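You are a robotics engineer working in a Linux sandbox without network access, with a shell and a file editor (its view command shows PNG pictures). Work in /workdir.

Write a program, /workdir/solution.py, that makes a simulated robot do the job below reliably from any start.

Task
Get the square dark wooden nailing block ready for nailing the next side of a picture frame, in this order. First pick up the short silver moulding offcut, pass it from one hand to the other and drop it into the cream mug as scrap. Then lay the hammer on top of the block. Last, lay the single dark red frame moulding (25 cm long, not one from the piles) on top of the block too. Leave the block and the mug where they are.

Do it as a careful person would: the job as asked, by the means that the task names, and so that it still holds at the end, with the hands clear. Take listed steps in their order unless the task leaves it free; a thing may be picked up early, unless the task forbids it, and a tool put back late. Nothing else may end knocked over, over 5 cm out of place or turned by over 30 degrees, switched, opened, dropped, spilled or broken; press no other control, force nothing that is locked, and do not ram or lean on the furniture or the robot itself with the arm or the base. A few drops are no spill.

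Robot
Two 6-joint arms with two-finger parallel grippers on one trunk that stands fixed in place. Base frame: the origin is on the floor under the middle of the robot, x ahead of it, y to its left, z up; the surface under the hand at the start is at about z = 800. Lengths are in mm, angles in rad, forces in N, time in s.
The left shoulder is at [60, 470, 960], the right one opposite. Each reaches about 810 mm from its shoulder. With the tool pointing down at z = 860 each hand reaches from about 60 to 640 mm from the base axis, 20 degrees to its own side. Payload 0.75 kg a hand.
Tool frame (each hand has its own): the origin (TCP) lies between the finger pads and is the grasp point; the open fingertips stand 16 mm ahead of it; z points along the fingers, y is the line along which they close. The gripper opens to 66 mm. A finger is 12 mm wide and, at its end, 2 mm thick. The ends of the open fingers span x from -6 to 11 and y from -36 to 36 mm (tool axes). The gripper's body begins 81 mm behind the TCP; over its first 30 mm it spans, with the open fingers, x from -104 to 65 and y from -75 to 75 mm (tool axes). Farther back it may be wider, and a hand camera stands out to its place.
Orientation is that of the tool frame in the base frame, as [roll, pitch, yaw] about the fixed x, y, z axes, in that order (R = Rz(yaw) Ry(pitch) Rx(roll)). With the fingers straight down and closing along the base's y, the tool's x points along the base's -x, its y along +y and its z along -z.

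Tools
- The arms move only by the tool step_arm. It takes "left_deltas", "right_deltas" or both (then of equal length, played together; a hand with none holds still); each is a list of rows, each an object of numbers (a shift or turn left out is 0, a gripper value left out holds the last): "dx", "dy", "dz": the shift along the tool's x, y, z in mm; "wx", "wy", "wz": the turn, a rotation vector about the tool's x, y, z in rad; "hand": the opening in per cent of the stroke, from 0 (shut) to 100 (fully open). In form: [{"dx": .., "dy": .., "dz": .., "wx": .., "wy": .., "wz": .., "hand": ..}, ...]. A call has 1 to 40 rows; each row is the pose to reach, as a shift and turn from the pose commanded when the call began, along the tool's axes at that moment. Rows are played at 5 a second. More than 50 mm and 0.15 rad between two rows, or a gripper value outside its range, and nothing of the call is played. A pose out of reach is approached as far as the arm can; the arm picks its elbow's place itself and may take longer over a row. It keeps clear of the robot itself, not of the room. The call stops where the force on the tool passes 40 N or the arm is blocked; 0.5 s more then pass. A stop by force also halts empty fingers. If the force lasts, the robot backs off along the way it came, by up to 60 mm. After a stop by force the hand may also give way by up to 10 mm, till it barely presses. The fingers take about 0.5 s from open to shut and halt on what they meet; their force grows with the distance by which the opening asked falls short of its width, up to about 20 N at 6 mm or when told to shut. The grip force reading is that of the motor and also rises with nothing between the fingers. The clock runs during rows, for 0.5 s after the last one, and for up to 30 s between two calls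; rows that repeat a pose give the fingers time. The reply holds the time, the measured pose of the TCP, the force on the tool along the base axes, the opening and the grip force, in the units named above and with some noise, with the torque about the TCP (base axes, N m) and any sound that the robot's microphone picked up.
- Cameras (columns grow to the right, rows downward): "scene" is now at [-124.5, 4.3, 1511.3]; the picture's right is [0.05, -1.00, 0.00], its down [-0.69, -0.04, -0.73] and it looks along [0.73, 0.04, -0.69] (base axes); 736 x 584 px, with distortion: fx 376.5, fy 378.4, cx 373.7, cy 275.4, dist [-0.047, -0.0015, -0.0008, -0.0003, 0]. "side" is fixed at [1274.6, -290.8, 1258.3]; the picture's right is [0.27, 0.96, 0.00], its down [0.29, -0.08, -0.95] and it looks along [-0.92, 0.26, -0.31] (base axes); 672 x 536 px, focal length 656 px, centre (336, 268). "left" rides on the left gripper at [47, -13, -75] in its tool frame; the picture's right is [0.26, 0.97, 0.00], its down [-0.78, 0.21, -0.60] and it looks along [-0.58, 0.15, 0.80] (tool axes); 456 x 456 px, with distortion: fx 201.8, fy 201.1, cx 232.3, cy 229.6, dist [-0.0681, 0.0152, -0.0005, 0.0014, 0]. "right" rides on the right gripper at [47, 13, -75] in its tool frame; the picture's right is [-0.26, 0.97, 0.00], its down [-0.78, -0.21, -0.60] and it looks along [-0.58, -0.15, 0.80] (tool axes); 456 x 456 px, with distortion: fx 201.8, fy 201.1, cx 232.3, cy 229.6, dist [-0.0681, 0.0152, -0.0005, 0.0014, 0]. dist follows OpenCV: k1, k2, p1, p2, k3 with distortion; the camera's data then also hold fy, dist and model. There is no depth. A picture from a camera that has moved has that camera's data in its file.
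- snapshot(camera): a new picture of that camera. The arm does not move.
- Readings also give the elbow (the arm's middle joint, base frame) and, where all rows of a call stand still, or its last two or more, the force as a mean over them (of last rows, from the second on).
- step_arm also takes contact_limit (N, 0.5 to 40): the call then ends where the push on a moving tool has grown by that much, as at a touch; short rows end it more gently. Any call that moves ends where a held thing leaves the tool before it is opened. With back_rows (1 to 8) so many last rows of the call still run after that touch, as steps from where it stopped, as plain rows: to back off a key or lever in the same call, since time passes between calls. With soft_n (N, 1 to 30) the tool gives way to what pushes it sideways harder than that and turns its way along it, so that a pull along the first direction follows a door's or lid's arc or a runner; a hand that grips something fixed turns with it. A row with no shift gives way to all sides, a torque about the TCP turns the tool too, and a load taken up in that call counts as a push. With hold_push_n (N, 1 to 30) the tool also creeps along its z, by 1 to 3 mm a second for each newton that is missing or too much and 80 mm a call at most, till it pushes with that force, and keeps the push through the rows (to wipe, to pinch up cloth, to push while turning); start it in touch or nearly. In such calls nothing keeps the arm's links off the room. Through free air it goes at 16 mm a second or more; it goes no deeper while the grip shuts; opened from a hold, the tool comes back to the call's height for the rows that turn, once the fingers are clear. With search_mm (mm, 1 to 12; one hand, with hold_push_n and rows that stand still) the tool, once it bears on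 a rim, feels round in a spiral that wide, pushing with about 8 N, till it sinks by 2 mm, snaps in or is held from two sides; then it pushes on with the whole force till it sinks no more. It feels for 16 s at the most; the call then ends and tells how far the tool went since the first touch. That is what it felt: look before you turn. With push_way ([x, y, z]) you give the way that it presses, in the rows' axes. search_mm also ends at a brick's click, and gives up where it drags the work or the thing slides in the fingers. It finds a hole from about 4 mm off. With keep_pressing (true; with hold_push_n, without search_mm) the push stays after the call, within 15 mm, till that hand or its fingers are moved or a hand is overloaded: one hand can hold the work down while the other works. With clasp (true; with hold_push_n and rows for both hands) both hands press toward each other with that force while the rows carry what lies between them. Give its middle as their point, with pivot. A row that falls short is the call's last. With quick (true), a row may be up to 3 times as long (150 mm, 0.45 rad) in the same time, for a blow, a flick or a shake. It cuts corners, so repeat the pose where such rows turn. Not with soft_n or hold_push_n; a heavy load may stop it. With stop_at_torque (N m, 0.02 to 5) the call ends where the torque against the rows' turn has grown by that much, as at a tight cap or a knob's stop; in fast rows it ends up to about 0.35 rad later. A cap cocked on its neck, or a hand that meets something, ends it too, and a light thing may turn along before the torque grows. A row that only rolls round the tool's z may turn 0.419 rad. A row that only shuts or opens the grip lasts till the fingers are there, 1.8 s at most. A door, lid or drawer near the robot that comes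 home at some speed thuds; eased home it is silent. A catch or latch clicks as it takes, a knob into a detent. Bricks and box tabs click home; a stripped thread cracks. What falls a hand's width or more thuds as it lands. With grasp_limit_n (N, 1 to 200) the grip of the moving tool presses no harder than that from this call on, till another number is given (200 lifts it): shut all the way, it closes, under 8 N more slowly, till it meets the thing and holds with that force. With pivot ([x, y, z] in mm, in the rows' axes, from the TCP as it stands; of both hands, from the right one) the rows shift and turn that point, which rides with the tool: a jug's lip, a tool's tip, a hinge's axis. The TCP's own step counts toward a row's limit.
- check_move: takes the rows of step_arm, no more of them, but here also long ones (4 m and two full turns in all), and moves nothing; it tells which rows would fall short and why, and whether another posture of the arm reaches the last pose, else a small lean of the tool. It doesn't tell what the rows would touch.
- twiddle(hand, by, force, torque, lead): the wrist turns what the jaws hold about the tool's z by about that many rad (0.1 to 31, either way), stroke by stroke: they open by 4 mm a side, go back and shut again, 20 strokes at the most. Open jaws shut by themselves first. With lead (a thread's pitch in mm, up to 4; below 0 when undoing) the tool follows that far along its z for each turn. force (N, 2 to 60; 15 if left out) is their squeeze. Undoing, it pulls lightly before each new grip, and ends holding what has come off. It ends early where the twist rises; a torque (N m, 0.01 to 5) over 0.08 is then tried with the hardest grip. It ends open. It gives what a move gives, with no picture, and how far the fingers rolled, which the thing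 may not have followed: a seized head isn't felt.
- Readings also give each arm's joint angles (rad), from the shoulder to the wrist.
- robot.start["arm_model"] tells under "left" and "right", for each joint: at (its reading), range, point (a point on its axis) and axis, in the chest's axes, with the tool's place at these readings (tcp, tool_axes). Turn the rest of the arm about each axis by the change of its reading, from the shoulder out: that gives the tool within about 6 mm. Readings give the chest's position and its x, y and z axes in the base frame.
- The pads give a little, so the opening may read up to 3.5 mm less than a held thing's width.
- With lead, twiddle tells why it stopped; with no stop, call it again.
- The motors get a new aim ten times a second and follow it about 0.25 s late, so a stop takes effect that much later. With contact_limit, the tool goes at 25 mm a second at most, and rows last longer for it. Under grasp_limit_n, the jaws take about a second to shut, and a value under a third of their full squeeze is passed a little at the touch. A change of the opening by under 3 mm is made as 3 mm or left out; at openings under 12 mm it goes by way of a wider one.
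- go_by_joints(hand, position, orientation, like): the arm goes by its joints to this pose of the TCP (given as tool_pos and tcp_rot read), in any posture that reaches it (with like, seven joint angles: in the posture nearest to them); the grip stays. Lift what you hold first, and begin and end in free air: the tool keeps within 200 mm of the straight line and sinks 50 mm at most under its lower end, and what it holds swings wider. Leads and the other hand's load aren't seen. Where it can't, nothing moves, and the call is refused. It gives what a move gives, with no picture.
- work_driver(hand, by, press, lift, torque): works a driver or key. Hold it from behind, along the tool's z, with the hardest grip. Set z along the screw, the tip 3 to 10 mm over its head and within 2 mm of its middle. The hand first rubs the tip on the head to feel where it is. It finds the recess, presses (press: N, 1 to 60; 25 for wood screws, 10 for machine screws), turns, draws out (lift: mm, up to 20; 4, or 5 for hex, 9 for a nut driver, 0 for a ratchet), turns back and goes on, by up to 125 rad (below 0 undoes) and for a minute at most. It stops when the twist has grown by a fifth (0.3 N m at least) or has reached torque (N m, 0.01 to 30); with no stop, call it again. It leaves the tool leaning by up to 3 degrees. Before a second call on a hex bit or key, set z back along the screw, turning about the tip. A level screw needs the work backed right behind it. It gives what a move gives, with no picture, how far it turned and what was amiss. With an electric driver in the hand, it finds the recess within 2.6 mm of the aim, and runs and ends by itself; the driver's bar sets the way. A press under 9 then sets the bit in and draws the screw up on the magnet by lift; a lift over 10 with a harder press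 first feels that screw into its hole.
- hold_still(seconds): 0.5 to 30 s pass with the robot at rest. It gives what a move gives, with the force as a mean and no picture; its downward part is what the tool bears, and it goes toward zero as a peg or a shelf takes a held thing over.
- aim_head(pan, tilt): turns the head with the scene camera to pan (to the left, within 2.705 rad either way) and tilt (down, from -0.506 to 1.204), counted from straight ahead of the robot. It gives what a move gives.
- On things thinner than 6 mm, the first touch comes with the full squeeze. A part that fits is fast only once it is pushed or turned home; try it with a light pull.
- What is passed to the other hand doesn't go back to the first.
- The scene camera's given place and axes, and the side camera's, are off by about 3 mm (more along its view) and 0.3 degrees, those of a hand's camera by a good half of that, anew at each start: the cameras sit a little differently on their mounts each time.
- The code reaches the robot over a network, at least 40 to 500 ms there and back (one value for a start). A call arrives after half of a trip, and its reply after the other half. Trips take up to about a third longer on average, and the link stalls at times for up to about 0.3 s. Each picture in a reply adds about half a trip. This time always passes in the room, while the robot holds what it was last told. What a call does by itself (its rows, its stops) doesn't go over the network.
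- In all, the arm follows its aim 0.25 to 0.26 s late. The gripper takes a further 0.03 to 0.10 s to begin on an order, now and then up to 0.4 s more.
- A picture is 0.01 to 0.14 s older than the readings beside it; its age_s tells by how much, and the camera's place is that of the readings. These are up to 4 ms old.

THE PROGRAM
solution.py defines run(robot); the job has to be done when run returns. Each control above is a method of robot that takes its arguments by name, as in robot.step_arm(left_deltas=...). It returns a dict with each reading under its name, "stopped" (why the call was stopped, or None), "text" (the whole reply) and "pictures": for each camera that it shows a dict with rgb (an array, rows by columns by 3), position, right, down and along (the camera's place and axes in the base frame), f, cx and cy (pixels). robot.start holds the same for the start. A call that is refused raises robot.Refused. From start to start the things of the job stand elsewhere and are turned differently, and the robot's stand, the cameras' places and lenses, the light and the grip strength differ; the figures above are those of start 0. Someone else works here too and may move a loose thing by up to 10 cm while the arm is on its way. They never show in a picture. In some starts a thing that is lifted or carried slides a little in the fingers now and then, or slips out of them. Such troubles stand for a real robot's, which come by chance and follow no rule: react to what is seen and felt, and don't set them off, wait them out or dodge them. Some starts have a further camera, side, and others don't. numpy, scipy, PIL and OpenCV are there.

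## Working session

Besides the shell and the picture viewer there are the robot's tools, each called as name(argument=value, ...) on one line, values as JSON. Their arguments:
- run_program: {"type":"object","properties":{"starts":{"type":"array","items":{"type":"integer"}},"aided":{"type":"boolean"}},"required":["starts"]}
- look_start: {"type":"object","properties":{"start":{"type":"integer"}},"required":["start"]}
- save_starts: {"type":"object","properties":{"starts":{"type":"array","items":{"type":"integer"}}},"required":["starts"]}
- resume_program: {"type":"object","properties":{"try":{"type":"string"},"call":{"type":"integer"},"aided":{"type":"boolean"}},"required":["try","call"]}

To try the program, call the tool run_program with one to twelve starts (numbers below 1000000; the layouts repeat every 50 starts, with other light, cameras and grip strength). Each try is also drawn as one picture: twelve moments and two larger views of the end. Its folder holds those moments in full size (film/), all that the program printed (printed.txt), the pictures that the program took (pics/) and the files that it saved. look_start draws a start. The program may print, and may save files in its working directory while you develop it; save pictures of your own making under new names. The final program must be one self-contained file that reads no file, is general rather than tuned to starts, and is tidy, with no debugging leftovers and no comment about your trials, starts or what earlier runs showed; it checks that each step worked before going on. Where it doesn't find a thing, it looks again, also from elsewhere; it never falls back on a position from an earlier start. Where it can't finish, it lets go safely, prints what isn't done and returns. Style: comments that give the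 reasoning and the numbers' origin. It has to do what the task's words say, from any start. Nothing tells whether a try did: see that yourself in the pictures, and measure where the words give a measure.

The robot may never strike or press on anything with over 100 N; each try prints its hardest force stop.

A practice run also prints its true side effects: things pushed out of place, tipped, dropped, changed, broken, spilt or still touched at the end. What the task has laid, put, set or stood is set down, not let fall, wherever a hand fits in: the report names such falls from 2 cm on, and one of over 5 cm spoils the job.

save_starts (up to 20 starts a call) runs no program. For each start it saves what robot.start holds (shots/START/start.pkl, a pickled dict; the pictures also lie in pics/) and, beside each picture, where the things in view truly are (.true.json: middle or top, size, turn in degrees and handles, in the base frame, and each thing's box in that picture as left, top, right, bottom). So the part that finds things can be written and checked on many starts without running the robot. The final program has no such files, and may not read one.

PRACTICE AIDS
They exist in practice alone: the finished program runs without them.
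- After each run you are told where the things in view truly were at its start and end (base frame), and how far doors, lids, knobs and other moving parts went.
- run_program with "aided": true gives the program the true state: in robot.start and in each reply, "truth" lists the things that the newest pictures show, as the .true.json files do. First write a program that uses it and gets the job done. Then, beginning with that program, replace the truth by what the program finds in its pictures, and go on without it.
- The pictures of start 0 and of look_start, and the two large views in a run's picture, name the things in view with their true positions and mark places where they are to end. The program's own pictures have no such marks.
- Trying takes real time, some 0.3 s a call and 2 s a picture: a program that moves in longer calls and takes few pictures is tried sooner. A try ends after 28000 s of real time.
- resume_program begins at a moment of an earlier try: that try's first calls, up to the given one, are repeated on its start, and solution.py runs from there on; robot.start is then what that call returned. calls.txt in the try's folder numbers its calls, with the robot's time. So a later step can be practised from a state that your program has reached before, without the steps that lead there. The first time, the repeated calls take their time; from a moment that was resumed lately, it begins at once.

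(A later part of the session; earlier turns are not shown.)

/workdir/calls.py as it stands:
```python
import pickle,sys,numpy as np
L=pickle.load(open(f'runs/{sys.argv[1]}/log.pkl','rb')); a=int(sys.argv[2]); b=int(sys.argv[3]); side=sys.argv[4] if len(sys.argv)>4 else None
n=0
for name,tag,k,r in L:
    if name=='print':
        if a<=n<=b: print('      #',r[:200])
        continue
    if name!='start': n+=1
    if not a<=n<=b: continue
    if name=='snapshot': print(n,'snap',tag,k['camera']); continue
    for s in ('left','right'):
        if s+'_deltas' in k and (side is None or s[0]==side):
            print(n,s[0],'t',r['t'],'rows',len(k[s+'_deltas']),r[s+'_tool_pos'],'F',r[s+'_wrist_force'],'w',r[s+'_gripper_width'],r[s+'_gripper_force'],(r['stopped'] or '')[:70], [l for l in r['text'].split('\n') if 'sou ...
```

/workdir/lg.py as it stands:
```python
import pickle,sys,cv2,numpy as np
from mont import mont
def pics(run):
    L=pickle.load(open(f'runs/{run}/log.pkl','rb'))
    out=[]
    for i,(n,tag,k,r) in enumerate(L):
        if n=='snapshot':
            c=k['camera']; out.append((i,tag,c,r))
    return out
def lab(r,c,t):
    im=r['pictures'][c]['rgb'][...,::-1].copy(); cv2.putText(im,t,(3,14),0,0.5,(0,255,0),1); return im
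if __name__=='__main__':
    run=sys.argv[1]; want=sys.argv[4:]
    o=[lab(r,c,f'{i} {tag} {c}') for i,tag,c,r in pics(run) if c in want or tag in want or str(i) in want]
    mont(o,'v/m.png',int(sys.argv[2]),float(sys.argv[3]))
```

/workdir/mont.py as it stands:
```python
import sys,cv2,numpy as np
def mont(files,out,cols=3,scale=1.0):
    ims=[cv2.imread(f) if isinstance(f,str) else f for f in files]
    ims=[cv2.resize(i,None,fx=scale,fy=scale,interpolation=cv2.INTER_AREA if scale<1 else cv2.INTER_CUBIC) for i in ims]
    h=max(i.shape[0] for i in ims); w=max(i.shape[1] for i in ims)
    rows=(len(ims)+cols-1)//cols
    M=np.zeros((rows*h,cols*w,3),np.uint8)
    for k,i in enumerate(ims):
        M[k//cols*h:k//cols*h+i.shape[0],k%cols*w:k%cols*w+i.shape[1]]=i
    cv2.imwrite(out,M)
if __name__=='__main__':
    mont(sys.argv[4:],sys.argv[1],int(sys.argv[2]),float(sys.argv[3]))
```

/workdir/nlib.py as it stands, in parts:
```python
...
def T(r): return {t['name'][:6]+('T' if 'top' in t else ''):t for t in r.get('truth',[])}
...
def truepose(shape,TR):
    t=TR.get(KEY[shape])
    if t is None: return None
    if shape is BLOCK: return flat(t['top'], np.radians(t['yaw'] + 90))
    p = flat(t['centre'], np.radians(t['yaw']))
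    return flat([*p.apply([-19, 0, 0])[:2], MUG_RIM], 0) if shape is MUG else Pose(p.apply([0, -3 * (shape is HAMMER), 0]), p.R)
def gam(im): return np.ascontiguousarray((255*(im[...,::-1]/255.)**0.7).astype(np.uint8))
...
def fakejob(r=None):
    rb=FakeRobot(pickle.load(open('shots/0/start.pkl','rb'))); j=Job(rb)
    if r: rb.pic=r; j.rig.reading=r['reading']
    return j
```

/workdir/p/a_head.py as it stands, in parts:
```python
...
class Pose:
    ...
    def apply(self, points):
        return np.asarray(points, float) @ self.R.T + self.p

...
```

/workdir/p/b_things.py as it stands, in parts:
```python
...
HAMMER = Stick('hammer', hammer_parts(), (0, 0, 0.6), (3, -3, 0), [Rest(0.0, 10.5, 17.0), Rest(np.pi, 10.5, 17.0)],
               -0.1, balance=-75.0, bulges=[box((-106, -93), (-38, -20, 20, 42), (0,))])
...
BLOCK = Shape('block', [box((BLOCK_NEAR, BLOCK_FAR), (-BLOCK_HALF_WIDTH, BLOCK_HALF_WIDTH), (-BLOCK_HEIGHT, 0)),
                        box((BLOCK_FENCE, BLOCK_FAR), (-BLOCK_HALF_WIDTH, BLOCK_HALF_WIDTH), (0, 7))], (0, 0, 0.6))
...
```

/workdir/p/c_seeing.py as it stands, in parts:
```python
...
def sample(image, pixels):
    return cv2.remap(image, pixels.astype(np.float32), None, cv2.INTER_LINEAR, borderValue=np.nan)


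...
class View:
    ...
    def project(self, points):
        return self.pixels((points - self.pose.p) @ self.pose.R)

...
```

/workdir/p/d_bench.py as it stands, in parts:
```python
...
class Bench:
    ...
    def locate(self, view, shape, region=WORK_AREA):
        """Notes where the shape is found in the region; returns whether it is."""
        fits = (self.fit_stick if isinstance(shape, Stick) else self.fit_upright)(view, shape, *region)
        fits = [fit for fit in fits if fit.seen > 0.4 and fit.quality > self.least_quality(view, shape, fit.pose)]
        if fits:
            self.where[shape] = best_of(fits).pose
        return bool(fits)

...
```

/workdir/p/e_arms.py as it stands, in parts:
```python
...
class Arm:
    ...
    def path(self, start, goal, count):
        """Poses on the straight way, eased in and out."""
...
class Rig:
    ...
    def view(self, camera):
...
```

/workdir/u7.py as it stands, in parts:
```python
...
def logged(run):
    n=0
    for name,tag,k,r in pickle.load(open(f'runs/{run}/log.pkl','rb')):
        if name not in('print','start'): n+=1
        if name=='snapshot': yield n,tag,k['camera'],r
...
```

```bash
cd /workdir && cat p/g_job.py
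```

```text
# --------------------------------------------------------------------------------------------------- job

TRIES = 6
# The giving fingers close behind the offcut's middle, yet on its 40 mm long lip; the taking fingers come over
# the other end and keep their tips some 15 mm clear of them.
GIVER_BEHIND, TAKER_AHEAD = 13.0, 26.0


class Job:
    def __init__(self, robot):
        self.bench = Bench()
        self.rig = Rig(robot, self.bench)
        self.found = None    # what the last survey found; None once the hands have been at work since
        self.first = None    # the first scene picture, and where the sticks lay in it
        self.empty_mug = None    # the colours of its inside
        self.passed = self.scrapped = False
        self.delivered = set()    # what a hand has let go of, on purpose, where it belongs

    # ---- looking

    def survey(self):
        """Finds everything in the scene picture, with the hands out of the way."""
        self.withdraw()
        self.rig.call('aim_head', pan=0.0, tilt=0.8)
        view, found = self.rig.view('scene'), set()
        if self.first:
            view.compare(*self.first)
        for shape in (BLOCK, MUG):
            if not self.bench.locate(view, shape):
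                self.look_around(shape)
            if shape is MUG and self.passed and self.bench.locate_across_mug(view):
                found.add(OFFCUT)
            self.bench.mask(view, shape)
        self.scrapped = self.mug_has_changed(view) and OFFCUT not in found
        if self.scrapped:
            self.bench.where.pop(OFFCUT, None)
        for stick in (MOULDING, HAMMER) if self.scrapped or OFFCUT in found else (MOULDING, HAMMER, OFFCUT):
            if self.bench.locate(view, stick):
                self.bench.mask(view, stick)
                found.add(stick)
        self.found = found
        if not self.first and len(found) == 3:
            self.first = view, {stick: self.bench.where[stick] for stick in found}

    def mug_has_changed(self, view):
        """The offcut and its shadow change most of what shows of the mug's inside; grain changes next to none."""
        mouth = box(steps(30, 2), steps(30, 2), (0,))
        inside = view.colours(self.bench.where[MUG].apply(mouth[np.linalg.norm(mouth, axis=1) < 30]))
        if not self.passed:
            self.empty_mug = inside
        return np.mean(np.abs(inside - self.empty_mug).max(axis=1) > 0.12) > 0.25

    def other_views(self):
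        """Views from elsewhere, each with the region to search: the head turned, then each hand from above."""
        self.rig.move({arm: arm.park.shifted((-100, 60 * arm.outward, 30)) for arm in self.rig.arms})
        for pan in (0.3, -0.3):
            self.rig.call('aim_head', pan=pan, tilt=0.9)
            yield self.rig.view('scene'), WORK_AREA
        for arm, x in product(self.rig.arms, (300, 420, 540)):
            self.rig.move({other: other.park for other in self.rig.arms} |
                          {arm: Pose([x, 250 * arm.outward, 1020], tool_axes(0))})
            yield self.rig.view(arm.side), (arm.pose.p + (40, 0, 0), (160, 280))

    def look_around(self, shape):
        for view, region in self.other_views():
            if shape is not BLOCK:
                self.bench.mask(view, BLOCK)
            if self.bench.locate(view, shape, region):
                return self.withdraw()
        raise Lost(f'the {shape.name} is nowhere to be seen')

    def look_at_stick(self, arm, stick, pose):
        """The stick's pose as the hand's camera has it, that is, with the error of this hand's readings."""
        view, pivot, across = self.rig.view(arm.side), pose.apply(stick.balance), heading(pose.yaw + np.pi / 2)
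        view.on_block[:] = self.bench.depth_on_block(pivot) > 0
        fits = []
        for rest in stick.rests:
            # The hand leans by some degrees from its reading, which shows as a slope of the stick.
            poses = [stick.rolled(pose, rest).turned(turn('z', yaw) @ spin(slope * across), pivot)
                     for yaw in steps(0.3, 0.07) for slope in steps(0.08, 0.08)]
            for found in view.search(stick, poses, box(steps(45, 5), steps(45, 5), (0,)), 4, keep=5):
                fit = view.refine(stick, found, (8, 8, 4, 0.05, 0.05, 0.1), 7, stick.balance)
                # Long edges fit as well anywhere along their length, so the nearer of two like fits is taken.
                doubt = 0.002 * np.linalg.norm(fit.pose.apply(stick.balance) - pivot) + 0.1 * (rest is not stick.rest(pose))
                fits.append(fit._replace(score=fit.score - doubt))
        fit = best_of(fits)
        if fit.seen < 0.25 or fit.quality < self.bench.least_quality(view, stick, pose) - 0.22:
            raise Setback(f'the {stick.name} is not where it was seen')
        # Height and slope are better known from what it rests on than from one picture.
        shift = (fit.pose.apply(stick.balance) - pivot) * (1, 1, 0)
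        return stick.rolled(pose, stick.rest(fit.pose)).turned(turn('z', fit.pose.yaw - pose.yaw), pivot).shifted(shift)

    def look_at_offer(self, giver, taker, hand, span):
        """The giving hand's pose as the taking hand sees it within span of hand, or None.

        The offcut itself is no mark to go by: end-on it is small, and it may mirror the table or the lamp.
        """
        view, axes, shape = self.rig.view(taker.side), taker.pose.R, hand_shape(giver.width)
        view.hide([box((-60, 60), (-200, 200), (-105, -200))], hand)    # the wrist, which is not in the model
        view.hide(OFFCUT.parts, hand @ giver.held)
        # From this side a turn about the base's x hardly shows, so that one is left as read.
        poses = [Pose(hand.p, spin(axes @ tilt) @ giver.pose.R) for tilt in box((0,), steps(0.11, 0.11), steps(0.11, 0.11))]
        fit = best_of(view.refine(shape, found, (15, 15, 15, 0.01, 0.1, 0.1), 4) for found in
                      view.search(shape, poses, box(steps(span, 3), steps(span, 3), (0,)) @ axes.T, 3))
        # The readings of the two hands disagree by up to 25 mm.
        return fit.pose if fit.quality > 0.65 and np.linalg.norm(fit.pose.p - giver.pose.p) < 45 else None

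    def look_at_load(self, arm):
        """Corrects the offcut's pose in the hand, where it can only have slid and swung."""
        view, pads = self.rig.view(arm.side), np.array([PAD_X, 0, FINGERTIP / 2])
        view.pose = arm.pose.inv() @ view.pose    # for the fit, the tool's frame is the base
        poses = [arm.held.turned(turn('y', swing), pads) for swing in steps(0.35, 0.05)]
        fits = [view.refine(HELD_OFFCUT, found, (4, 1, 4, 0.03, 0.1, 0.03), 3, found.inv().apply(pads)) for found in
                [arm.held] + view.search(HELD_OFFCUT, poses, box(steps(12, 2), (0,), steps(12, 4)), 1.5, keep=8)]
        ends = [(-OFFCUT.half, 0, 0), (OFFCUT.half, 0, 0)]
        fit = best_of(fit._replace(score=fit.score - 0.003 * np.linalg.norm(fit.pose.apply(ends) - arm.held.apply(ends)))
                      for fit in fits)
        if fit.seen > 0.3 and fit.quality > 0.75:
            arm.held = fit.pose

    def look_at_mug(self, arm):
        """Notes the mug's place as the hand's camera has it; returns whether it shows."""
        view, mug = self.rig.view(arm.side), self.bench.where[MUG]
        view.hide([box((-54, 54), (-18, 18), (-12, 12))], arm.pose @ arm.held)
        fit = best_of(view.refine(MUG, found, (8, 8, 4, 0.04, 0.04, 0.01), 5)
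                      for found in view.search(MUG, [mug], box(steps(130, 2.5), steps(130, 2.5), (0,)), 2, keep=3))
        if fit.seen < 0.3 or fit.quality < 0.8:
            return False
        self.bench.where[MUG] = flat([*fit.pose.p[:2], MUG_RIM], 0)
        return True

    # ---- handling

    def withdraw(self):
        """Sets down what a hand still holds, then takes both hands up and aside."""
        for arm in self.rig.arms:
            if arm.load:
                beneath = (arm.pose @ arm.held).apply(arm.load.spine) * (1, 1, 0) + TABLE * UP
                if self.bench.gap_to_mug(beneath).min() < 20:
                    self.carry(arm, Pose([*arm.origin.p[:2], arm.pose.p[2]], arm.origin.R))
                arm.sink(arm.pose.raised(TABLE - arm.pose.p[2]))
                self.bench.where[arm.load] = arm.pose @ arm.held
            if arm.width < 35:
                arm.release()
        low = [arm for arm in self.rig.arms if arm.pose.p[2] < MUG_RIM + 60]
        if low:    # together, as they may be close to each other
            rise = MUG_RIM + 70 - min(arm.pose.p[2] for arm in low)
            self.rig.move({arm: arm.pose.raised(rise) for arm in low}, 14)
        self.rig.move({arm: arm.park for arm in self.rig.arms}, opening=STROKE)

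    def come_down(self, arm, stick, tool_at, heights, opening):
        """Lowers the hand toward tool_at(pose), looking at each height, since the stick may be moved meanwhile.

        Returns the stick's pose as the hand sees it.
        """
        pose = self.bench.where[stick]
        arm.check_reach(tool_at(pose))
        for height in heights:
            first, above = height == heights[0], tool_at(pose).raised(height)
            arm.move(above, 25 if first else 12, opening)
            if height < 50:
                arm.settle(above)
            last, pose = pose, self.look_at_stick(arm, stick, pose)
            along, across, _ = flat(last.apply(stick.balance), last.yaw).inv().apply(pose.apply(stick.balance))
            if abs(along) > 40 or abs(across) > (30 if first else 15):    # more than the hand's error explains
                raise Setback(f'the {stick.name} has been moved')
            if stick is MOULDING:    # the hand sees only its far end, ever more aslant, so the survey is as good
                pose = pose.shifted(-(0.5 if first else 1) * along * last.R[:, 0])
        return pose

    def pick(self, arm, stick, grip):
        self.bench.tried.append((stick, self.bench.where[stick].p, grip))
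        heights = (140, 70, 35) if stick is HAMMER else (140, 65, 25, 8)    # lower, the fingers hide the hammer's head
        pose = self.come_down(arm, stick, lambda pose: grip.tool(stick, pose), heights, stick.opening)
        tool = grip.tool(stick, pose)
        arm.settle(tool.raised(8))
        # Under what leans or lies across the mug, there is nothing to touch.
        floor = tool.raised(-20 if is_level(pose) and pose.p[2] < MUG_RIM else -5)
        arm.sink(floor)
        self.bench.carried.add(stick)
        if abs(grip.roll) > 0.1:    # closing lifts the lower tip of a rolled hand, so the hand follows it down
            arm.fingers(stick.rest(pose).width + 7)
            arm.sink(floor)
        arm.fingers(0)
        rest = min([stick.rest(pose)] + stick.rests, key=lambda rest: abs(rest.width - arm.width))
        if not arm.grips(rest.width):
            raise Setback(f'the fingers did not close on the {stick.name} as planned')
        # Closing centres the stick between the pads; only along its length does the hand's true place count.
        slide = (arm.pose.p - tool.p) @ pose.R[:, 0] * pose.R[:, 0]
        arm.take_load(stick, tool.shifted(slide).inv() @ stick.rolled(pose, rest))
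        lowest = pose.apply(stick.spine)[:, 2].min() - 4
        lifted = arm.pose.raised(max(BLOCK_TOP + CARRY - lowest, 30))
        arm.move(lifted, 10)
        arm.settle(lifted)

    def hand_over(self, giver, taker):
        """Offers the offcut over the free table before the block, its free end sloping up toward the taker."""
        for sideways in (40, 0, 80):    # another try gets another background
            offer = Pose(self.bench.where[BLOCK].p + (-215, sideways * giver.outward, 65),
                         tool_axes(-giver.outward * np.pi / 2, np.radians(50)))
            giver.move(offer)
            giver.settle(offer)
            held = self.take_over(giver, taker)
            if held:
                giver.release(20)
                self.passed = True
                taker.take_load(OFFCUT, held)
                giver.move(giver.pose.backed(70), 12)
                return
            taker.release(30)
            taker.move(taker.pose.backed(110), 12)
        giver.move(Pose(offer.p, tool_axes(offer.yaw + np.pi)))
        raise Setback('the hands did not meet')

    def take_over(self, giver, taker):
        """Brings the taker end-on over the offcut and shuts it; gives the offcut's pose in it, or None."""
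        hand, offcut = giver.pose, giver.pose @ giver.held
        free_end, on_edge = -np.sign(giver.held.R[0, 0]), giver.load_width < 23
        # The taker closes crosswise to the giver. On a mitred end, its pads keep toward the long outer face.
        width = FACE_UP.width if on_edge else ON_EDGE.width
        anchor = np.array([free_end * TAKER_AHEAD, 0 if on_edge else -4, 0])
        z = -free_end * offcut.R[:, 0]
        y = unit(np.cross(z, (-1, 0, 0)))    # its camera is toward the robot, where it has room and sees the table
        axes = np.c_[np.cross(y, z), y, z]

        def tool():
            return Pose((hand @ giver.held).apply(anchor) - PAD_X * axes[:, 0], axes)

        taker.move(tool().backed(140), opening=STROKE)
        for distance, span in ((75, 36), (45, 24), (15, 12)):
            taker.move(tool().backed(distance), 12)
            taker.settle(tool().backed(distance))
            seen = self.look_at_offer(giver, taker, hand, span)
            if seen is None and distance == 45:
                return None
            hand = seen or hand
            taker.settle(tool().backed(distance))
        taker.move(tool(), 8)
        taker.settle(tool())
        taker.fingers(0)
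        turns = axes.T @ offcut.R
        return Pose((PAD_X, 0, 0) - turns @ anchor, turns) if taker.grips(width) else None

    def drop_into_mug(self, arm):
        """Hangs the offcut straight down, dips it most of the way into the mug and lets go."""
        def over_mug(yaw, height):
            lead = arm.held.R[:, 0] * np.sign(arm.held.R[2, 0])
            axes = tool_axes(yaw, np.arctan2(lead[0], lead[2]))
            # The mitre's tip goes in first, so the aim is shifted a little toward it.
            return Pose(self.bench.where[MUG].p + height * UP - axes @ (arm.held.apply([0, -3, 0]) + OFFCUT.half * lead), axes)

        for attempt in range(3):
            self.look_at_load(arm)    # away from the mug, against whose inside it hardly shows
            yaw = min(steps(np.pi, 0.1), key=lambda yaw: posture_cost(arm, over_mug(yaw, 30)))
            aside = Pose([*arm.pose.p[:2], over_mug(yaw, 35).p[2]], over_mug(yaw, 35).R)
            arm.move(aside, 14)
            arm.move(over_mug(yaw, 25 + 30 * attempt))    # from higher up, the camera sees more
            before = self.bench.where[MUG]
            if self.look_at_mug(arm):
                arm.move(over_mug(yaw, 25), 14)
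                arm.settle(over_mug(yaw, 25))
                if np.linalg.norm(self.bench.where[MUG].p - before.p) > 10 and self.look_at_mug(arm):
                    arm.settle(over_mug(yaw, 25))
                arm.sink(over_mug(yaw, -65), 20)
                if arm.pose.p[2] < over_mug(yaw, -40).p[2]:    # otherwise it has met the rim
                    arm.release(16)
                    self.delivered.add(OFFCUT)
                    arm.move(arm.pose.raised(90), 12)
                    return
                arm.move(over_mug(yaw, 45), 12)
            arm.move(aside)
        raise Setback('the offcut did not go into the mug')

    def scrap_offcut(self):
        mug = self.bench.where[MUG]
        taker, giver = sorted(self.rig.arms, key=lambda arm: np.linalg.norm(arm.shoulder - mug.p))
        # It does not go back to the first hand. Picked up again at a slant, it can still be hung into the mug.
        arm, pitches = (taker, PITCHES[-3:]) if self.passed else (giver, PITCHES)
        plan = self.plan_within_reach(OFFCUT, lambda: cheapest(pick_options(self.bench, arm, OFFCUT, pitches, GIVER_BEHIND)))
        self.pick(arm, OFFCUT, plan.grip)
        if not self.passed:
            self.hand_over(giver, taker)
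            giver.move(giver.park, opening=STROKE)
        self.drop_into_mug(taker)

    def carry(self, arm, goal):
        """Takes the load straight to goal, or over the top if the hand or the load would come near the mug."""
        def gap(tool):
            centres, radii = arm.balls(tool, arm.width)
            spine = (tool @ arm.held).apply(arm.load.spine)
            return min((self.bench.gap_to_mug(centres) - radii).min(), self.bench.gap_to_mug(spine).min() - 9)

        if min(map(gap, arm.path(arm.pose, goal, 20))) < min(20, gap(arm.pose) - 2, gap(goal) - 2):
            detour = MUG_RIM + 35 - BLOCK_TOP - CARRY
            arm.move(arm.pose.raised(detour), 12)
            arm.move(goal.raised(detour), 18)
        arm.move(goal, 18)

    def pull_closer(self, arm, stick):
        _, tool, opening, drag = plan_pull(self.bench, arm, stick)
        planned = self.bench.where[stick]

        def tool_at(pose):
            return tool.turned(turn('z', pose.yaw - planned.yaw), planned.p).shifted((pose.p - planned.p) * (1, 1, 0))

        tool = tool_at(self.come_down(arm, stick, tool_at, (140, 60), opening))
        arm.move(tool.raised(25), 12)
        arm.settle(tool.raised(25))
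        arm.sink(tool.raised(-20))
        arm.fingers(0)
        arm.move(arm.pose.shifted(drag), 10)
        arm.fingers(opening)
        arm.move(arm.pose.backed(-8).raised(70), 12)

    def plan_within_reach(self, stick, planner):
        """A hand that leans far sideways for reach holds badly, so what lies that far out is first drawn closer."""
        for pulls_left in (2, 1, 0):
            plan, pose = planner(), self.bench.where[stick]
            mild = plan.grip._replace(roll=np.clip(plan.grip.roll, -0.2, 0.2))
            if plan.arm.stretch(mild.tool(stick, pose)) < MAX_STRETCH or not pulls_left or not is_level(pose):
                return plan
            self.pull_closer(plan.arm, stick)
            self.survey()
            self.found = None

    def lay_on_block(self, stick):
        _, arm, grip, release, place = self.plan_within_reach(stick, lambda: plan_transfer(self.bench, self.rig.arms, stick))
        self.pick(arm, stick, grip)
        self.carry(arm, release.above(stick, place))
        # The block is loose too. Partly hidden, it is less exactly found, so only a clear shift counts.
        block, view = self.bench.where[BLOCK], self.rig.view('scene')
        view.hide(stick.parts, arm.pose @ arm.held)
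        if self.bench.locate(view, BLOCK) and np.linalg.norm(self.bench.where[BLOCK].p - block.p) > 20:
            place = self.bench.where[BLOCK] @ block.inv() @ place
            self.carry(arm, release.above(stick, place))
        arm.settle(release.above(stick, place))
        tool = release.tool(stick, place)
        arm.move(tool.raised(12), 8)
        arm.sink(tool.raised(-20))
        arm.release()
        self.bench.where[stick] = place
        self.delivered.add(stick)
        arm.move(arm.pose.raised(70), 12)

    # ---- the steps, each until it holds

    def is_done(self, stick):
        if self.found is None:
            self.survey()
        if stick is OFFCUT and self.scrapped:
            return True
        if stick not in self.found:
            self.look_around(stick)
            self.found.add(stick)
        # What has only fallen onto the block is taken up again and set down.
        return stick is not OFFCUT and stick in self.delivered and self.bench.lies_on_block(stick)

    def see_through(self, stick):
        """Returns whether the stick is where it belongs."""
        for tries_left in range(TRIES, -1, -1):
            try:
                if self.is_done(stick):
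                    return True
                if tries_left:
                    self.found = None
                    self.delivered.discard(stick)
                    if stick is OFFCUT:
                        self.scrap_offcut()
                    else:
                        self.lay_on_block(stick)
            except Setback as setback:
                print(f'Setback: {setback}.')
            except Lost as lost:
                print(f'{lost}.'.capitalize())
                if stick in self.delivered:
                    print(f'The {stick.name} was let go of in its place, but no picture confirms that it is there.')
                return stick in self.delivered
        return False


def run(robot):
    job = Job(robot)
    # The hammer comes up once more, as laying the moulding must not have pushed it off.
    todo = [(OFFCUT, 'the offcut from hand to hand and into the mug'), (HAMMER, 'the hammer onto the block'),
            (MOULDING, 'the moulding onto the block'), (HAMMER, 'the last check of the hammer')]
    while todo and job.see_through(todo[0][0]):
        todo.pop(0)
    for _ in range(2):
        try:
            job.withdraw()
            break
        except Setback as setback:
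            print(f'The hands are not clear: {setback}.')
    print('Not done: ' + '; '.join(what for _, what in todo) + '.' if todo else 'Done.')
```

```bash
cd /workdir && cat p/z_dev.py; cat u6.py; cat u7.py; cat sh.py; cat u3.py; ls runs/016_start25 runs/016_start25/pics | head -100
```

```text
# ---------------------------------------------------------------- dev only
import pickle, time, sys, builtins
LOG = []; TR = {}
KEY = {'silver offcut': 'silver', 'red moulding': 'twenty', 'hammer': 'hammer', 'mug': 'mug', 'block': 'nailinT'}
def print(*a):
    t = ' '.join(map(str, a)); LOG.append(('print', '', {}, t))
    if not t.startswith('.') or VERBOSE: builtins.print('[%d]' % SPY.n, t[:230])
VERBOSE = False
class Spy:
    def __init__(s, robot):
        s._r = robot; s.start = robot.start; s.Refused = robot.Refused; s.n = 0; s.last = robot.start
        LOG.append(('start', '', {}, robot.start))
    def __getattr__(s, name):
        f = getattr(s._r, name)
        def g(**k):
            r = f(**k); s.n += 1
            fr = sys._getframe(1); st = []
            while fr and len(st) < 8: st.append(fr.f_code.co_name); fr = fr.f_back
            tag = next((n for n in st if n not in ('view', 'call', 'move', 'settle', 'fingers', 'release', 'g', 'w', 'sink', 'play')), '')
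            LOG.append((name, tag, k, r))
            if name == 'snapshot':
                r['reading'] = s.last
                for t in r.get('truth', []): TR[t['name'][:6] + ('T' if 'top' in t else '')] = t
            else: s.last = r
            if r['stopped'] and 'as much as was asked' not in r['text'] or 'out of reach' in r['text'] or 'thud' in r['text']:
                print('!!', tag, [l[:110] for l in r['text'].split('\n') if not l.startswith(('left_', 'right_', 'chest', 'head', 't:', 'left joints', 'right joints'))])
            return r
        return g
def truepose(shape):
    t = TR.get(KEY[shape.name])
    if t is None: return None
    if shape is BLOCK: return flat(t['top'], np.radians(t['yaw'] + 90))
    p = flat(t['centre'], np.radians(t['yaw']))
    return flat([*p.apply([-19, 0, 0])[:2], MUG_RIM], 0) if shape is MUG else Pose(p.apply([0, -3 * (shape is HAMMER), 0]), p.R)
def err(shape, pose):
    t = truepose(shape)
    if t is None or pose is None: return str(pose)
    a = getattr(shape, 'balance', np.zeros(3))
    d = t.inv().apply(pose.apply(a)) - a
    return '%s(%.0f %.0f %.0f y%.0f r%.0f|t%s)' % (shape.name[:3], *d, np.degrees(wrap(pose.yaw - t.yaw)), np.degrees(np.arctan2(pose.R[2, 1], pose.R[2, 2])), TR[KEY[shape.name]].get('tilt'))
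LASTFIT = []
_best = best_of
def best_of(fits):
    f = _best(fits); LASTFIT.append('q%.2f/%.1f' % (f.quality, f.seen)); return f
def hook(cls, name, after):
    f = getattr(cls, name)
    def w(*a, **k):
        del LASTFIT[:]
        try: r = f(*a, **k)
        except Setback: print('.' + name, 'setback', LASTFIT[-2:]); raise
        after(r, *a, **k); return r
    setattr(cls, name, w)
def inhand(tag, job, arm):
    if TR and arm.load:
        job.rig.view(arm.side); print('.' + tag, err(arm.load, arm.pose @ arm.held), 'w', arm.width)
hook(Job, 'survey', lambda r, j: print('.survey', *[err(s, j.bench.where[s]) for s in (BLOCK, MUG, *j.found)], *LASTFIT, 'mug', j.scrapped))
hook(Job, 'look_at_stick', lambda r, j, arm, s, p: print('.look', err(s, r), *LASTFIT))
hook(Job, 'look_at_offer', lambda r, j, g, t, p, sp: (print('.offer', r and np.round(t.pose.R.T @ (r.p - g.pose.p)), *LASTFIT), sp == 36 and inhand('offered', j, g)))
hook(Job, 'look_at_mug', lambda r, j, arm: print('.mug', r, err(MUG, j.bench.where[MUG]), err(OFFCUT, arm.pose @ arm.held), *LASTFIT))
hook(Job, 'pick', lambda r, j, arm, s, g: inhand('lifted %s w%d p%.0f r%.0f' % (arm.side, g.way, *np.degrees(g[2:])), j, arm))
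hook(Job, 'pull_closer', lambda r, j, a, s: print('pulled', s.name))
hook(Arm, 'sink', lambda r, a, g, *k: print('.sink', r, 'left %.0f' % (a.pose.p[2] - g.p[2]), 'xy', (a.pose.p - g.p)[:2].round(), 'Fz', a.rig.reading[a.side + '_wrist_force'][2]))
hook(Job, 'carry', lambda r, j, arm, g: inhand('carried', j, arm))
hook(Job, 'look_at_load', lambda r, j, a: print('.load', a.held.apply([50 * np.sign(a.held.R[2, 0]), 0, 0]).round(), *LASTFIT))
_run = run
def run(robot):
    global SPY
    SPY = Spy(robot); t0 = time.process_time()
    try: _run(SPY)
    finally:
        print('t', SPY.last['t'], 'cpu %.0f' % (time.process_time() - t0)); pickle.dump(LOG, open('log.pkl', 'wb'))
# u6.py RUN n stick : all fits of survey n; where[] of laid things is set as the job would
from nlib import *
import nlib
run,N=sys.argv[1],int(sys.argv[2]); S={'h':HAMMER,'m':MOULDING,'o':OFFCUT}[sys.argv[3]]; V=[]
_f=Bench.fit_stick; n=0
def fs(s,view,stick,*a):
    r=_f(s,view,stick,*a)
    if n==N and stick is S:
        V.append((view,r,view.hidden.copy()))
        for f in sorted(r,key=lambda f:-f.score)[:8]: print(f.pose.p.round(),'y%.0f r%.0f q%.2f seen%.2f score%.2f'%(np.degrees(f.pose.yaw),np.degrees(stick.rest(f.pose).roll),f.quality,f.seen,f.score))
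    return r
Bench.fit_stick=fs
L=pickle.load(open(f'runs/{run}/log.pkl','rb')); j=fakejob(); j.withdraw=lambda:None; j.rig.call=lambda *a,**k:None
S_=[]
for name,tag,k,r in L:
    if name not in('print','start'): n+=1
    if name=='snapshot' and tag=='survey' and n<=N: S_.append((n,r))
for i,(n,r) in enumerate(S_):
    if 0<i<len(S_)-2: continue
    if n==N and len(sys.argv)>4: j.bench.where[S]=j.bench.where[BLOCK]@flat([-30,55,9],0)
    j.rig.robot.pic=r; j.rig.reading=r['reading']; j.survey(); j.passed=True; j.bench.carried|={HAMMER,MOULDING,OFFCUT}; last=r
print('truth',T(last)[KEY[S]])
v,fits,hid=V[-1]; im=cv2.resize(gam(last['pictures']['scene']['rgb']),None,fx=3,fy=3,interpolation=cv2.INTER_CUBIC)
for m,c in ((hid,(255,0,0)),(v.likely>0 if v.likely is not None else v.hidden,(0,255,255))):
    cs,_=cv2.findContours(cv2.resize(m.astype(np.uint8),None,fx=3,fy=3),cv2.RETR_LIST,cv2.CHAIN_APPROX_NONE); cv2.drawContours(im,cs,-1,c,1)
for f,c in zip(sorted(fits,key=lambda f:-f.score)[::3],((0,255,0),(0,0,255),(255,0,255))): draw(im,v,S,f.pose,c,3)
cv2.imwrite('v/m.png',im[500:1300,500:1700])
from nlib import *
def logged(run):
    n=0
    for name,tag,k,r in pickle.load(open(f'runs/{run}/log.pkl','rb')):
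        if name not in('print','start'): n+=1
        if name=='snapshot': yield n,tag,k['camera'],r
if __name__=='__main__':
    o=[]
    for n,tag,c,r in logged('011_start14'):
        if n==3:
            j=fakejob(r); v=j.rig.view('scene'); j.bench.locate(v,BLOCK); j.bench.mask(v,BLOCK); im=cv2.resize(gam(r['pictures'][c]['rgb']),None,fx=2,fy=2,interpolation=cv2.INTER_CUBIC)
            for f in sorted(j.bench.fit_upright(v,MUG,*WORK_AREA),key=lambda f:-f.score)[:4]: print(f.pose.p.round(),f[1:]); draw(im,v,MUG,f.pose,k=2)
            o.append(im[200:900,100:1400])
    cv2.imwrite('v/a.png',o[0])
# sh.py RUN cols scale n1 n2 .. : pictures by call number (scene cropped round the block)
import pickle,sys,cv2,numpy as np
from mont import mont
L=pickle.load(open(f'runs/{sys.argv[1]}/log.pkl','rb')); n=0; o=[]
for name,tag,k,r in L:
    if name not in('print','start'): n+=1
    if name=='snapshot' and (str(n) in sys.argv[4:] or tag in sys.argv[4:]):
        c=k['camera']; im=r['pictures'][c]['rgb'][...,::-1]
        if c=='scene': im=cv2.resize(im[170:410,170:570],None,fx=1.5,fy=1.5,interpolation=cv2.INTER_CUBIC)
        im=np.ascontiguousarray((255*(im/255.)**0.7).astype(np.uint8)); cv2.putText(im,f'{n} {tag} {c}',(3,14),0,0.5,(0,255,0),1); o.append(im)
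mont(o,'v/m.png',int(sys.argv[2]),float(sys.argv[3]))
# replay all logged surveys
from nlib import *
import nlib
nlib.KCH=float(sys.argv[2]); Q=[]; _b=nlib.best_of
def bo(f):
    f=_b(f); Q.append(f); return f
nlib.best_of=bo
for d in sorted(glob.glob('runs/'+sys.argv[1])):
    L=pickle.load(open(d+'/log.pkl','rb')); j=fakejob(); j.withdraw=lambda:None; n=0; j.rig.call=lambda *a,**k:None
    def la(s): raise Lost(s.name)
    j.look_around=la
    for name,tag,k,r in L:
        if name not in('print','start'): n+=1
        if name=='snapshot' and tag=='survey':
            j.rig.robot.pic=r; j.rig.reading=r['reading']; t0=time.process_time(); del Q[:]
            for s in (HAMMER,MOULDING):
                t=truepose(s,T(r))
                if j.first and t is not None and np.linalg.norm(t.p-j.first[1][s].p)>120: j.bench.where[s]=flat(t.p+(20,-15,0),t.yaw+.2)
            j.survey(); j.passed=True; j.bench.carried|={HAMMER,MOULDING,OFFCUT}; TR=T(r); o=[]
            for s in (OFFCUT,HAMMER,MOULDING):
                t=truepose(s,TR)
                if s is OFFCUT and j.scrapped: continue
                if s not in j.found: o.append(s.name+' MISSING'); continue
                p=j.bench.where[s]; q=[f for f in Q if f.pose is p][0]; e=t.inv().apply(p.apply(s.balance))-s.balance
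                if q.quality<.93 or np.abs(e).max()>12: o.append('%s %s y%.0f r%.0f q%.2f/%.1f'%(s.name[:3],e.round(),np.degrees(wrap(p.yaw-t.yaw)),np.degrees(s.rest(p).roll),q.quality,q.seen))
            if o: print(d[5:],n,*o,'%.1fs'%(time.process_time()-t0),flush=True)
runs/016_start25:
calls.txt
film
film.png
log.pkl
pics
printed.txt
solution.py

runs/016_start25/pics:
000_left.json
000_left.png
000_right.json
000_right.png
000_scene.json
000_scene.png
000_side.json
000_side.png
004_scene.json
004_scene.png
007_left.json
007_left.png
009_left.json
009_left.png
011_left.json
011_left.png
014_left.json
014_left.png
022_left.json
022_left.png
030_right.json
030_right.png
031_left.json
031_left.png
037_right.json
037_right.png
041_right.json
041_right.png
049_right.json
049_right.png
053_right.json
053_right.png
057_right.json
057_right.png
076_scene.json
076_scene.png
079_right.json
079_right.png
081_right.json
081_right.png
083_right.json
083_right.png
093_right.json
093_right.png
095_right.json
095_right.png
096_scene.json
096_scene.png
109_scene.json
109_scene.png
112_scene.json
112_scene.png
116_left.json
116_left.png
119_scene.json
119_scene.png
122_scene.json
122_scene.png
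126_left.json
126_left.png
128_left.json
128_left.png
133_left.json
133_left.png
138_scene.json
138_scene.png
141_scene.json
141_scene.png
145_right.json
145_right.png
148_scene.json
148_scene.png
151_scene.json
151_scene.png
154_left.json
154_left.png
157_left.json
157_left.png
160_left.json
160_left.png
171_left.json
171_left.png
173_left.json
173_left.png
174_scene.json
174_scene.png
187_scene.json
187_scene.png
189_left.json
189_left.png
```

```bash
cd /workdir && python sh.py 016_start25 3 0.9 3 62 86 87 88 89 90 91 92 93 94 95 96 97 98 99 105 161 192; cat nlib.py; python calls.py 016_start25 84 100 r | cut -c1-200
```

```text
import glob,pickle,time,sys
for f in sorted(glob.glob('p/[a-g]_*.py')): exec(compile(open(f).read(),f,'exec'))
from mont import mont
from lg import pics
def runs(pat):
    for d in sorted(glob.glob('runs/'+pat)):
        yield d[5:],pics(d[5:])
def T(r): return {t['name'][:6]+('T' if 'top' in t else ''):t for t in r.get('truth',[])}
KEY={OFFCUT:'silver',MOULDING:'twenty',HAMMER:'hammer',MUG:'mug',BLOCK:'nailinT'}
def truepose(shape,TR):
    t=TR.get(KEY[shape])
    if t is None: return None
    if shape is BLOCK: return flat(t['top'], np.radians(t['yaw'] + 90))
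    p = flat(t['centre'], np.radians(t['yaw']))
    return flat([*p.apply([-19, 0, 0])[:2], MUG_RIM], 0) if shape is MUG else Pose(p.apply([0, -3 * (shape is HAMMER), 0]), p.R)
def gam(im): return np.ascontiguousarray((255*(im[...,::-1]/255.)**0.7).astype(np.uint8))
def draw(im,v,shape,pose,col=(0,255,0),k=1):
    pts,_=v.outline(shape,pose,160)
    for p in v.project(pose.apply(pts)): cv2.circle(im,tuple(int(x) for x in ((p+.5)*k).round()),0 if k<2 else 1,col,-1)
class FakeRobot:
    class Refused(Exception): pass
    def __init__(s,start): s.start=start
    def snapshot(s,camera): return s.pic
def fakejob(r=None):
    rb=FakeRobot(pickle.load(open('shots/0/start.pkl','rb'))); j=Job(rb)
    if r: rb.pic=r; j.rig.reading=r['reading']
    return j
84 r t 130.0 rows 2 [454.0, 11.5, 849.7] F [7.6, 14.8, 6.8] w 17.3 25.0  []
      # .sink True left 21 xy [2. 3.] Fz 6.8
85 r t 131.2 rows 2 [453.1, 11.8, 850.4] F [-4.7, -4.7, 3.2] w 35.0 0.2  []
86 r t 133.2 rows 7 [451.5, 6.7, 889.2] F [-0.2, 0.1, -8.3] w 35.3 0.1  []
87 r t 135.3 rows 7 [451.0, 5.2, 969.9] F [-1.8, -3.5, -6.8] w 35.3 0.0  []
88 r t 140.3 rows 22 [330.7, -473.0, 1078.3] F [2.1, 0.7, -6.9] w 65.9 0.1  []
90 snap survey scene
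      # .survey blo(-10 1 -0 y1 r0|tNone) mug(-6 3 -0 y0 r0|t0) red(-10 1 0 y1 r0|t0) q0.97/1.0 q1.00/1.0 q0.51/1.0 q1.00/1.0 mug True
91 r t 146.0 rows 6 [231.4, -531.7, 1111.6] F [7.5, -3.0, 6.0] w 65.9 0.0  []
93 snap other_views scene
94 r t 153.4 rows 6 [323.9, -469.9, 1081.7] F [-9.0, -1.5, -4.6] w 65.9 0.0  []
96 snap look_at_stick left
      # .look_at_stick setback ['q0.33/0.1']
      # .pick setback ['q0.33/0.1']
      # Setback: the hammer is not where it was seen.
97 r t 164.8 rows 21 [329.2, -468.8, 1079.6] F [-4.8, 1.1, -1.5] w 65.9 0.0  []
99 snap survey scene
      # .survey blo(-11 1 -0 y1 r0|tNone) mug(-6 3 -0 y-0 r0|t0) red(-9 0 0 y1 r0|t0) q0.97/1.0 q1.00/1.0 q0.50/1.0 q1.00/1.0 mug True
100 r t 171.0 rows 7 [233.6, -532.1, 1106.6] F [9.1, -1.3, 5.5] w 65.9 0.0  []
```

View /workdir/v/m.png

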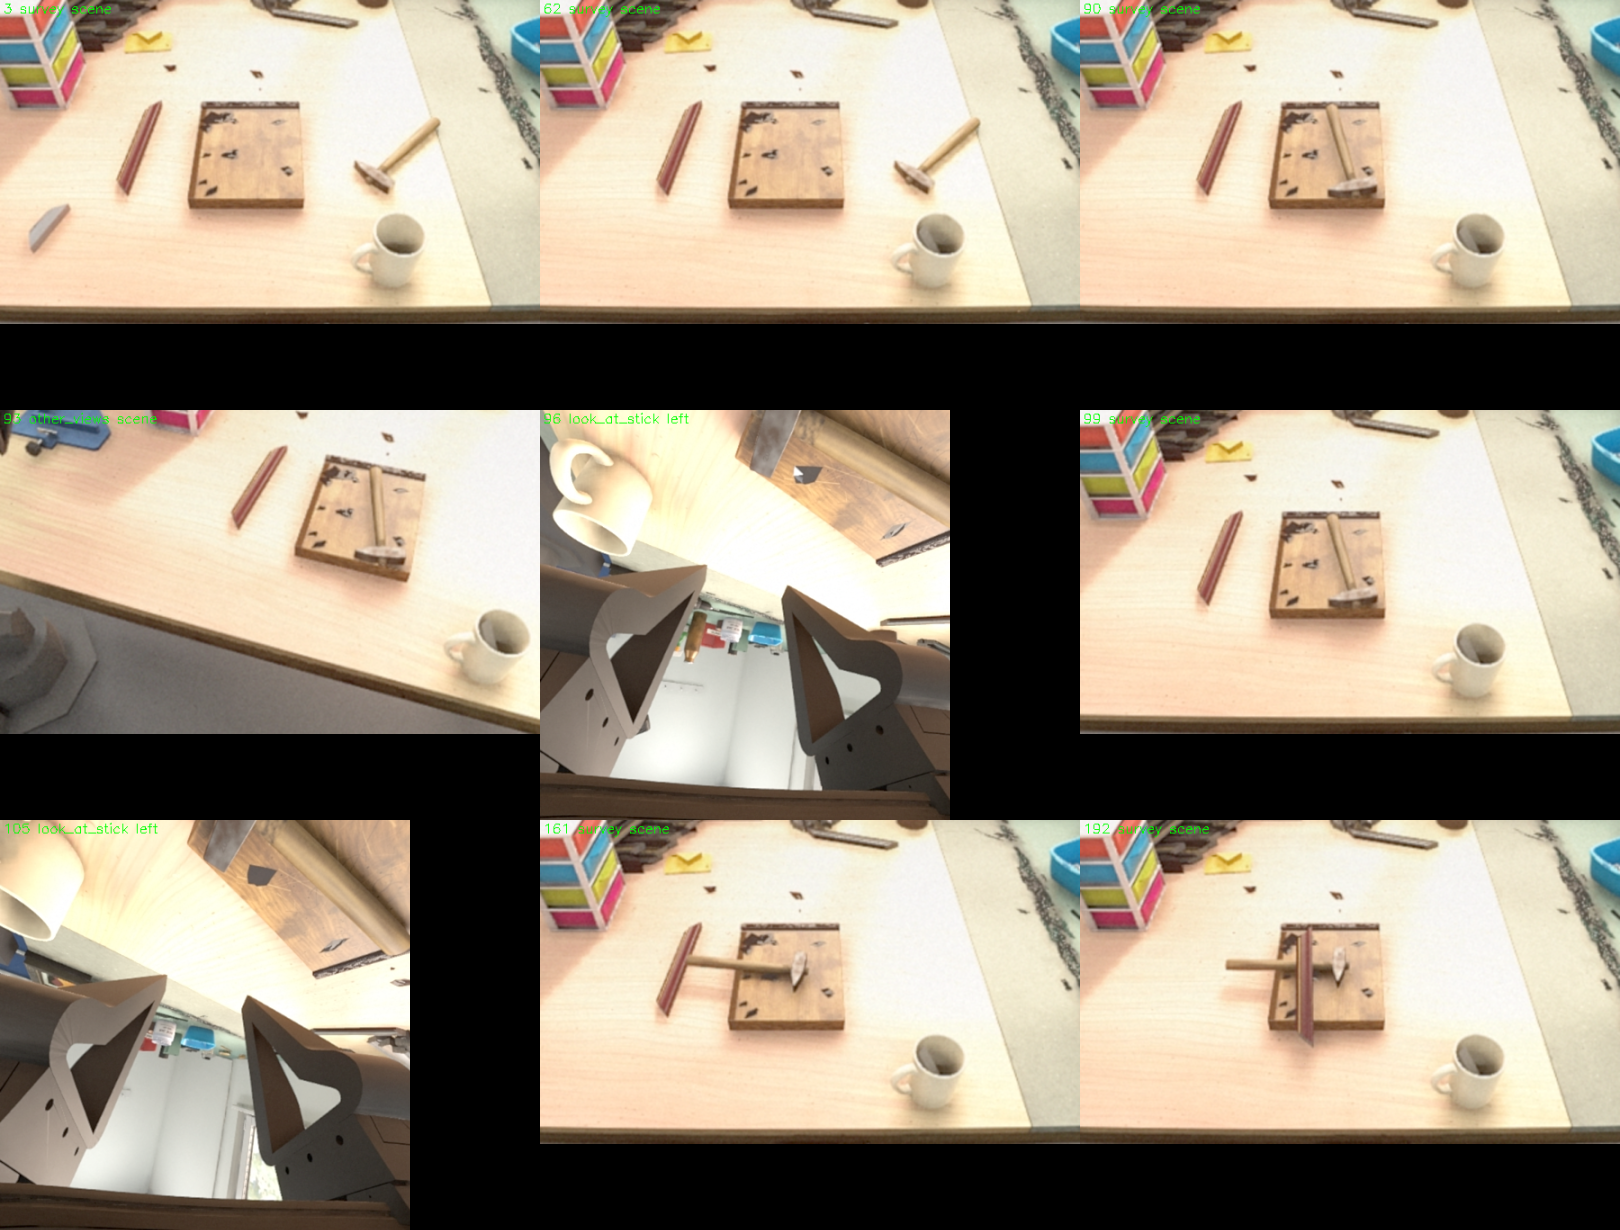

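```bash
cd /workdir && python u6.py 016_start25 90 h
```

```text
truth {'name': 'hammer', 'centre': [515.0, 25.0, 841.0], 'size': [234.0, 87.0, 21.0], 'yaw': 12.0, 'tilt': 0, 'foot_top_z': [830.0, 851.0], 'handles': [[566.0, 33.0, 841.0]]}
```

View /workdir/v/m.png

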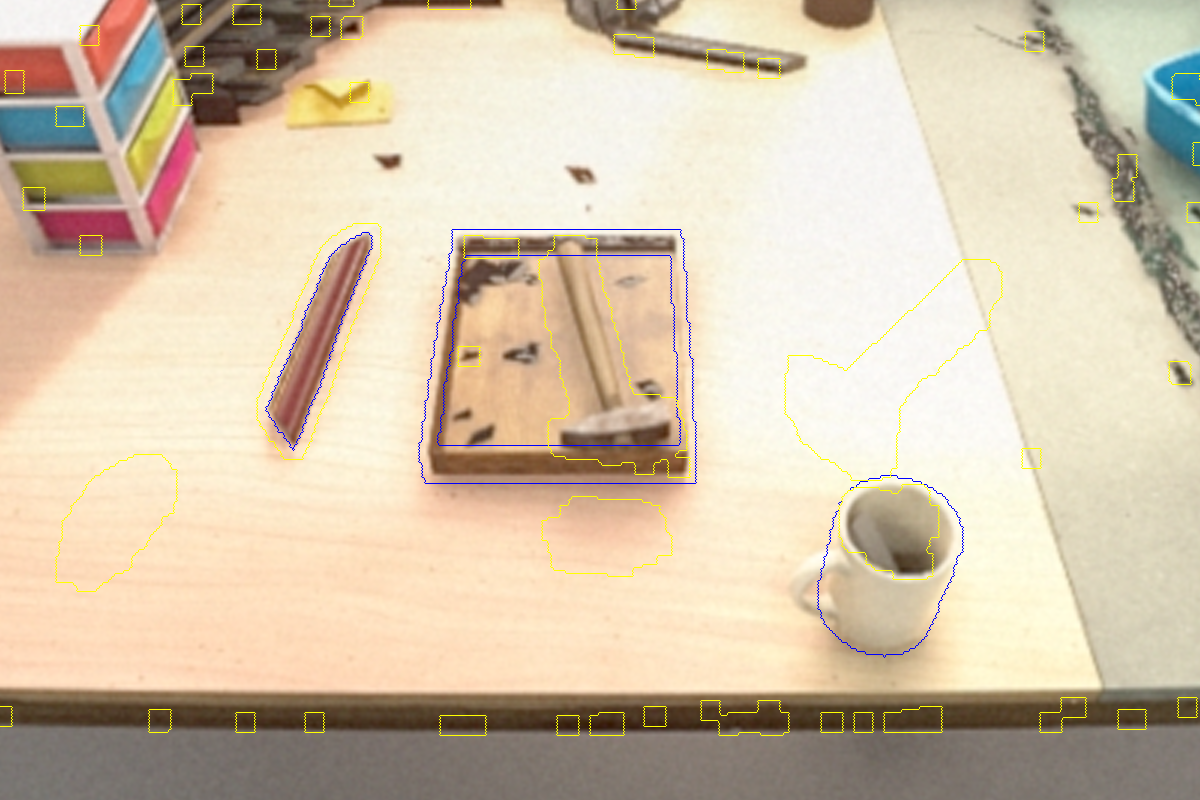

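```bash
cd /workdir && cat > u28.py <<'EOF'
# difference pictures of the block's top
from nlib import *
from u7 import logged
import os
def surveys(pat):
    for d in sorted(glob.glob('runs/'+pat)):
        if not os.path.exists(d+'/log.pkl'): continue
        try: S=[(n,r) for n,tag,c,r in logged(d[5:]) if tag=='survey']
        except Exception as e: continue
        if S: yield d[5:],S
if __name__=='__main__':
  o=[]
  for run,S in surveys(sys.argv[1]):
    j=fakejob(S[0][1]); v0=j.rig.view('scene'); j.bench.locate(v0,BLOCK); b0=j.bench.where[BLOCK]
    for n,r in S[1:]:
        t=truepose(HAMMER,T(r))
        if t is None or t.p[2]<835: continue
        j.rig.robot.pic=r; j.rig.reading=r['reading']; v=j.rig.view('scene'); j.bench.locate(v,BLOCK); b=j.bench.where[BLOCK]
        g=np.stack(np.meshgrid(np.arange(140,-130,-1.5),np.arange(115,-115,-1.5),[0],indexing='ij'),-1)[:,:,0].astype(float)
        A=sample(v0.log,v0.project(b0.apply(g))); B=sample(v.log,v.project(b.apply(g)))
        D=B-A
        im=np.hstack([gam(np.clip(np.exp(B)-10,0,255)),np.clip(128+300*D[...,::-1],0,255).astype(np.uint8)])
        im=np.ascontiguousarray(im); cv2.putText(im,f'{run} {n}',(3,12),0,0.4,(0,255,0),1); o.append(im); break
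  mont(o,'v/m.png',5,1.0)
EOF
python u28.py '01[3456]*'
```

```text
(no output)
```

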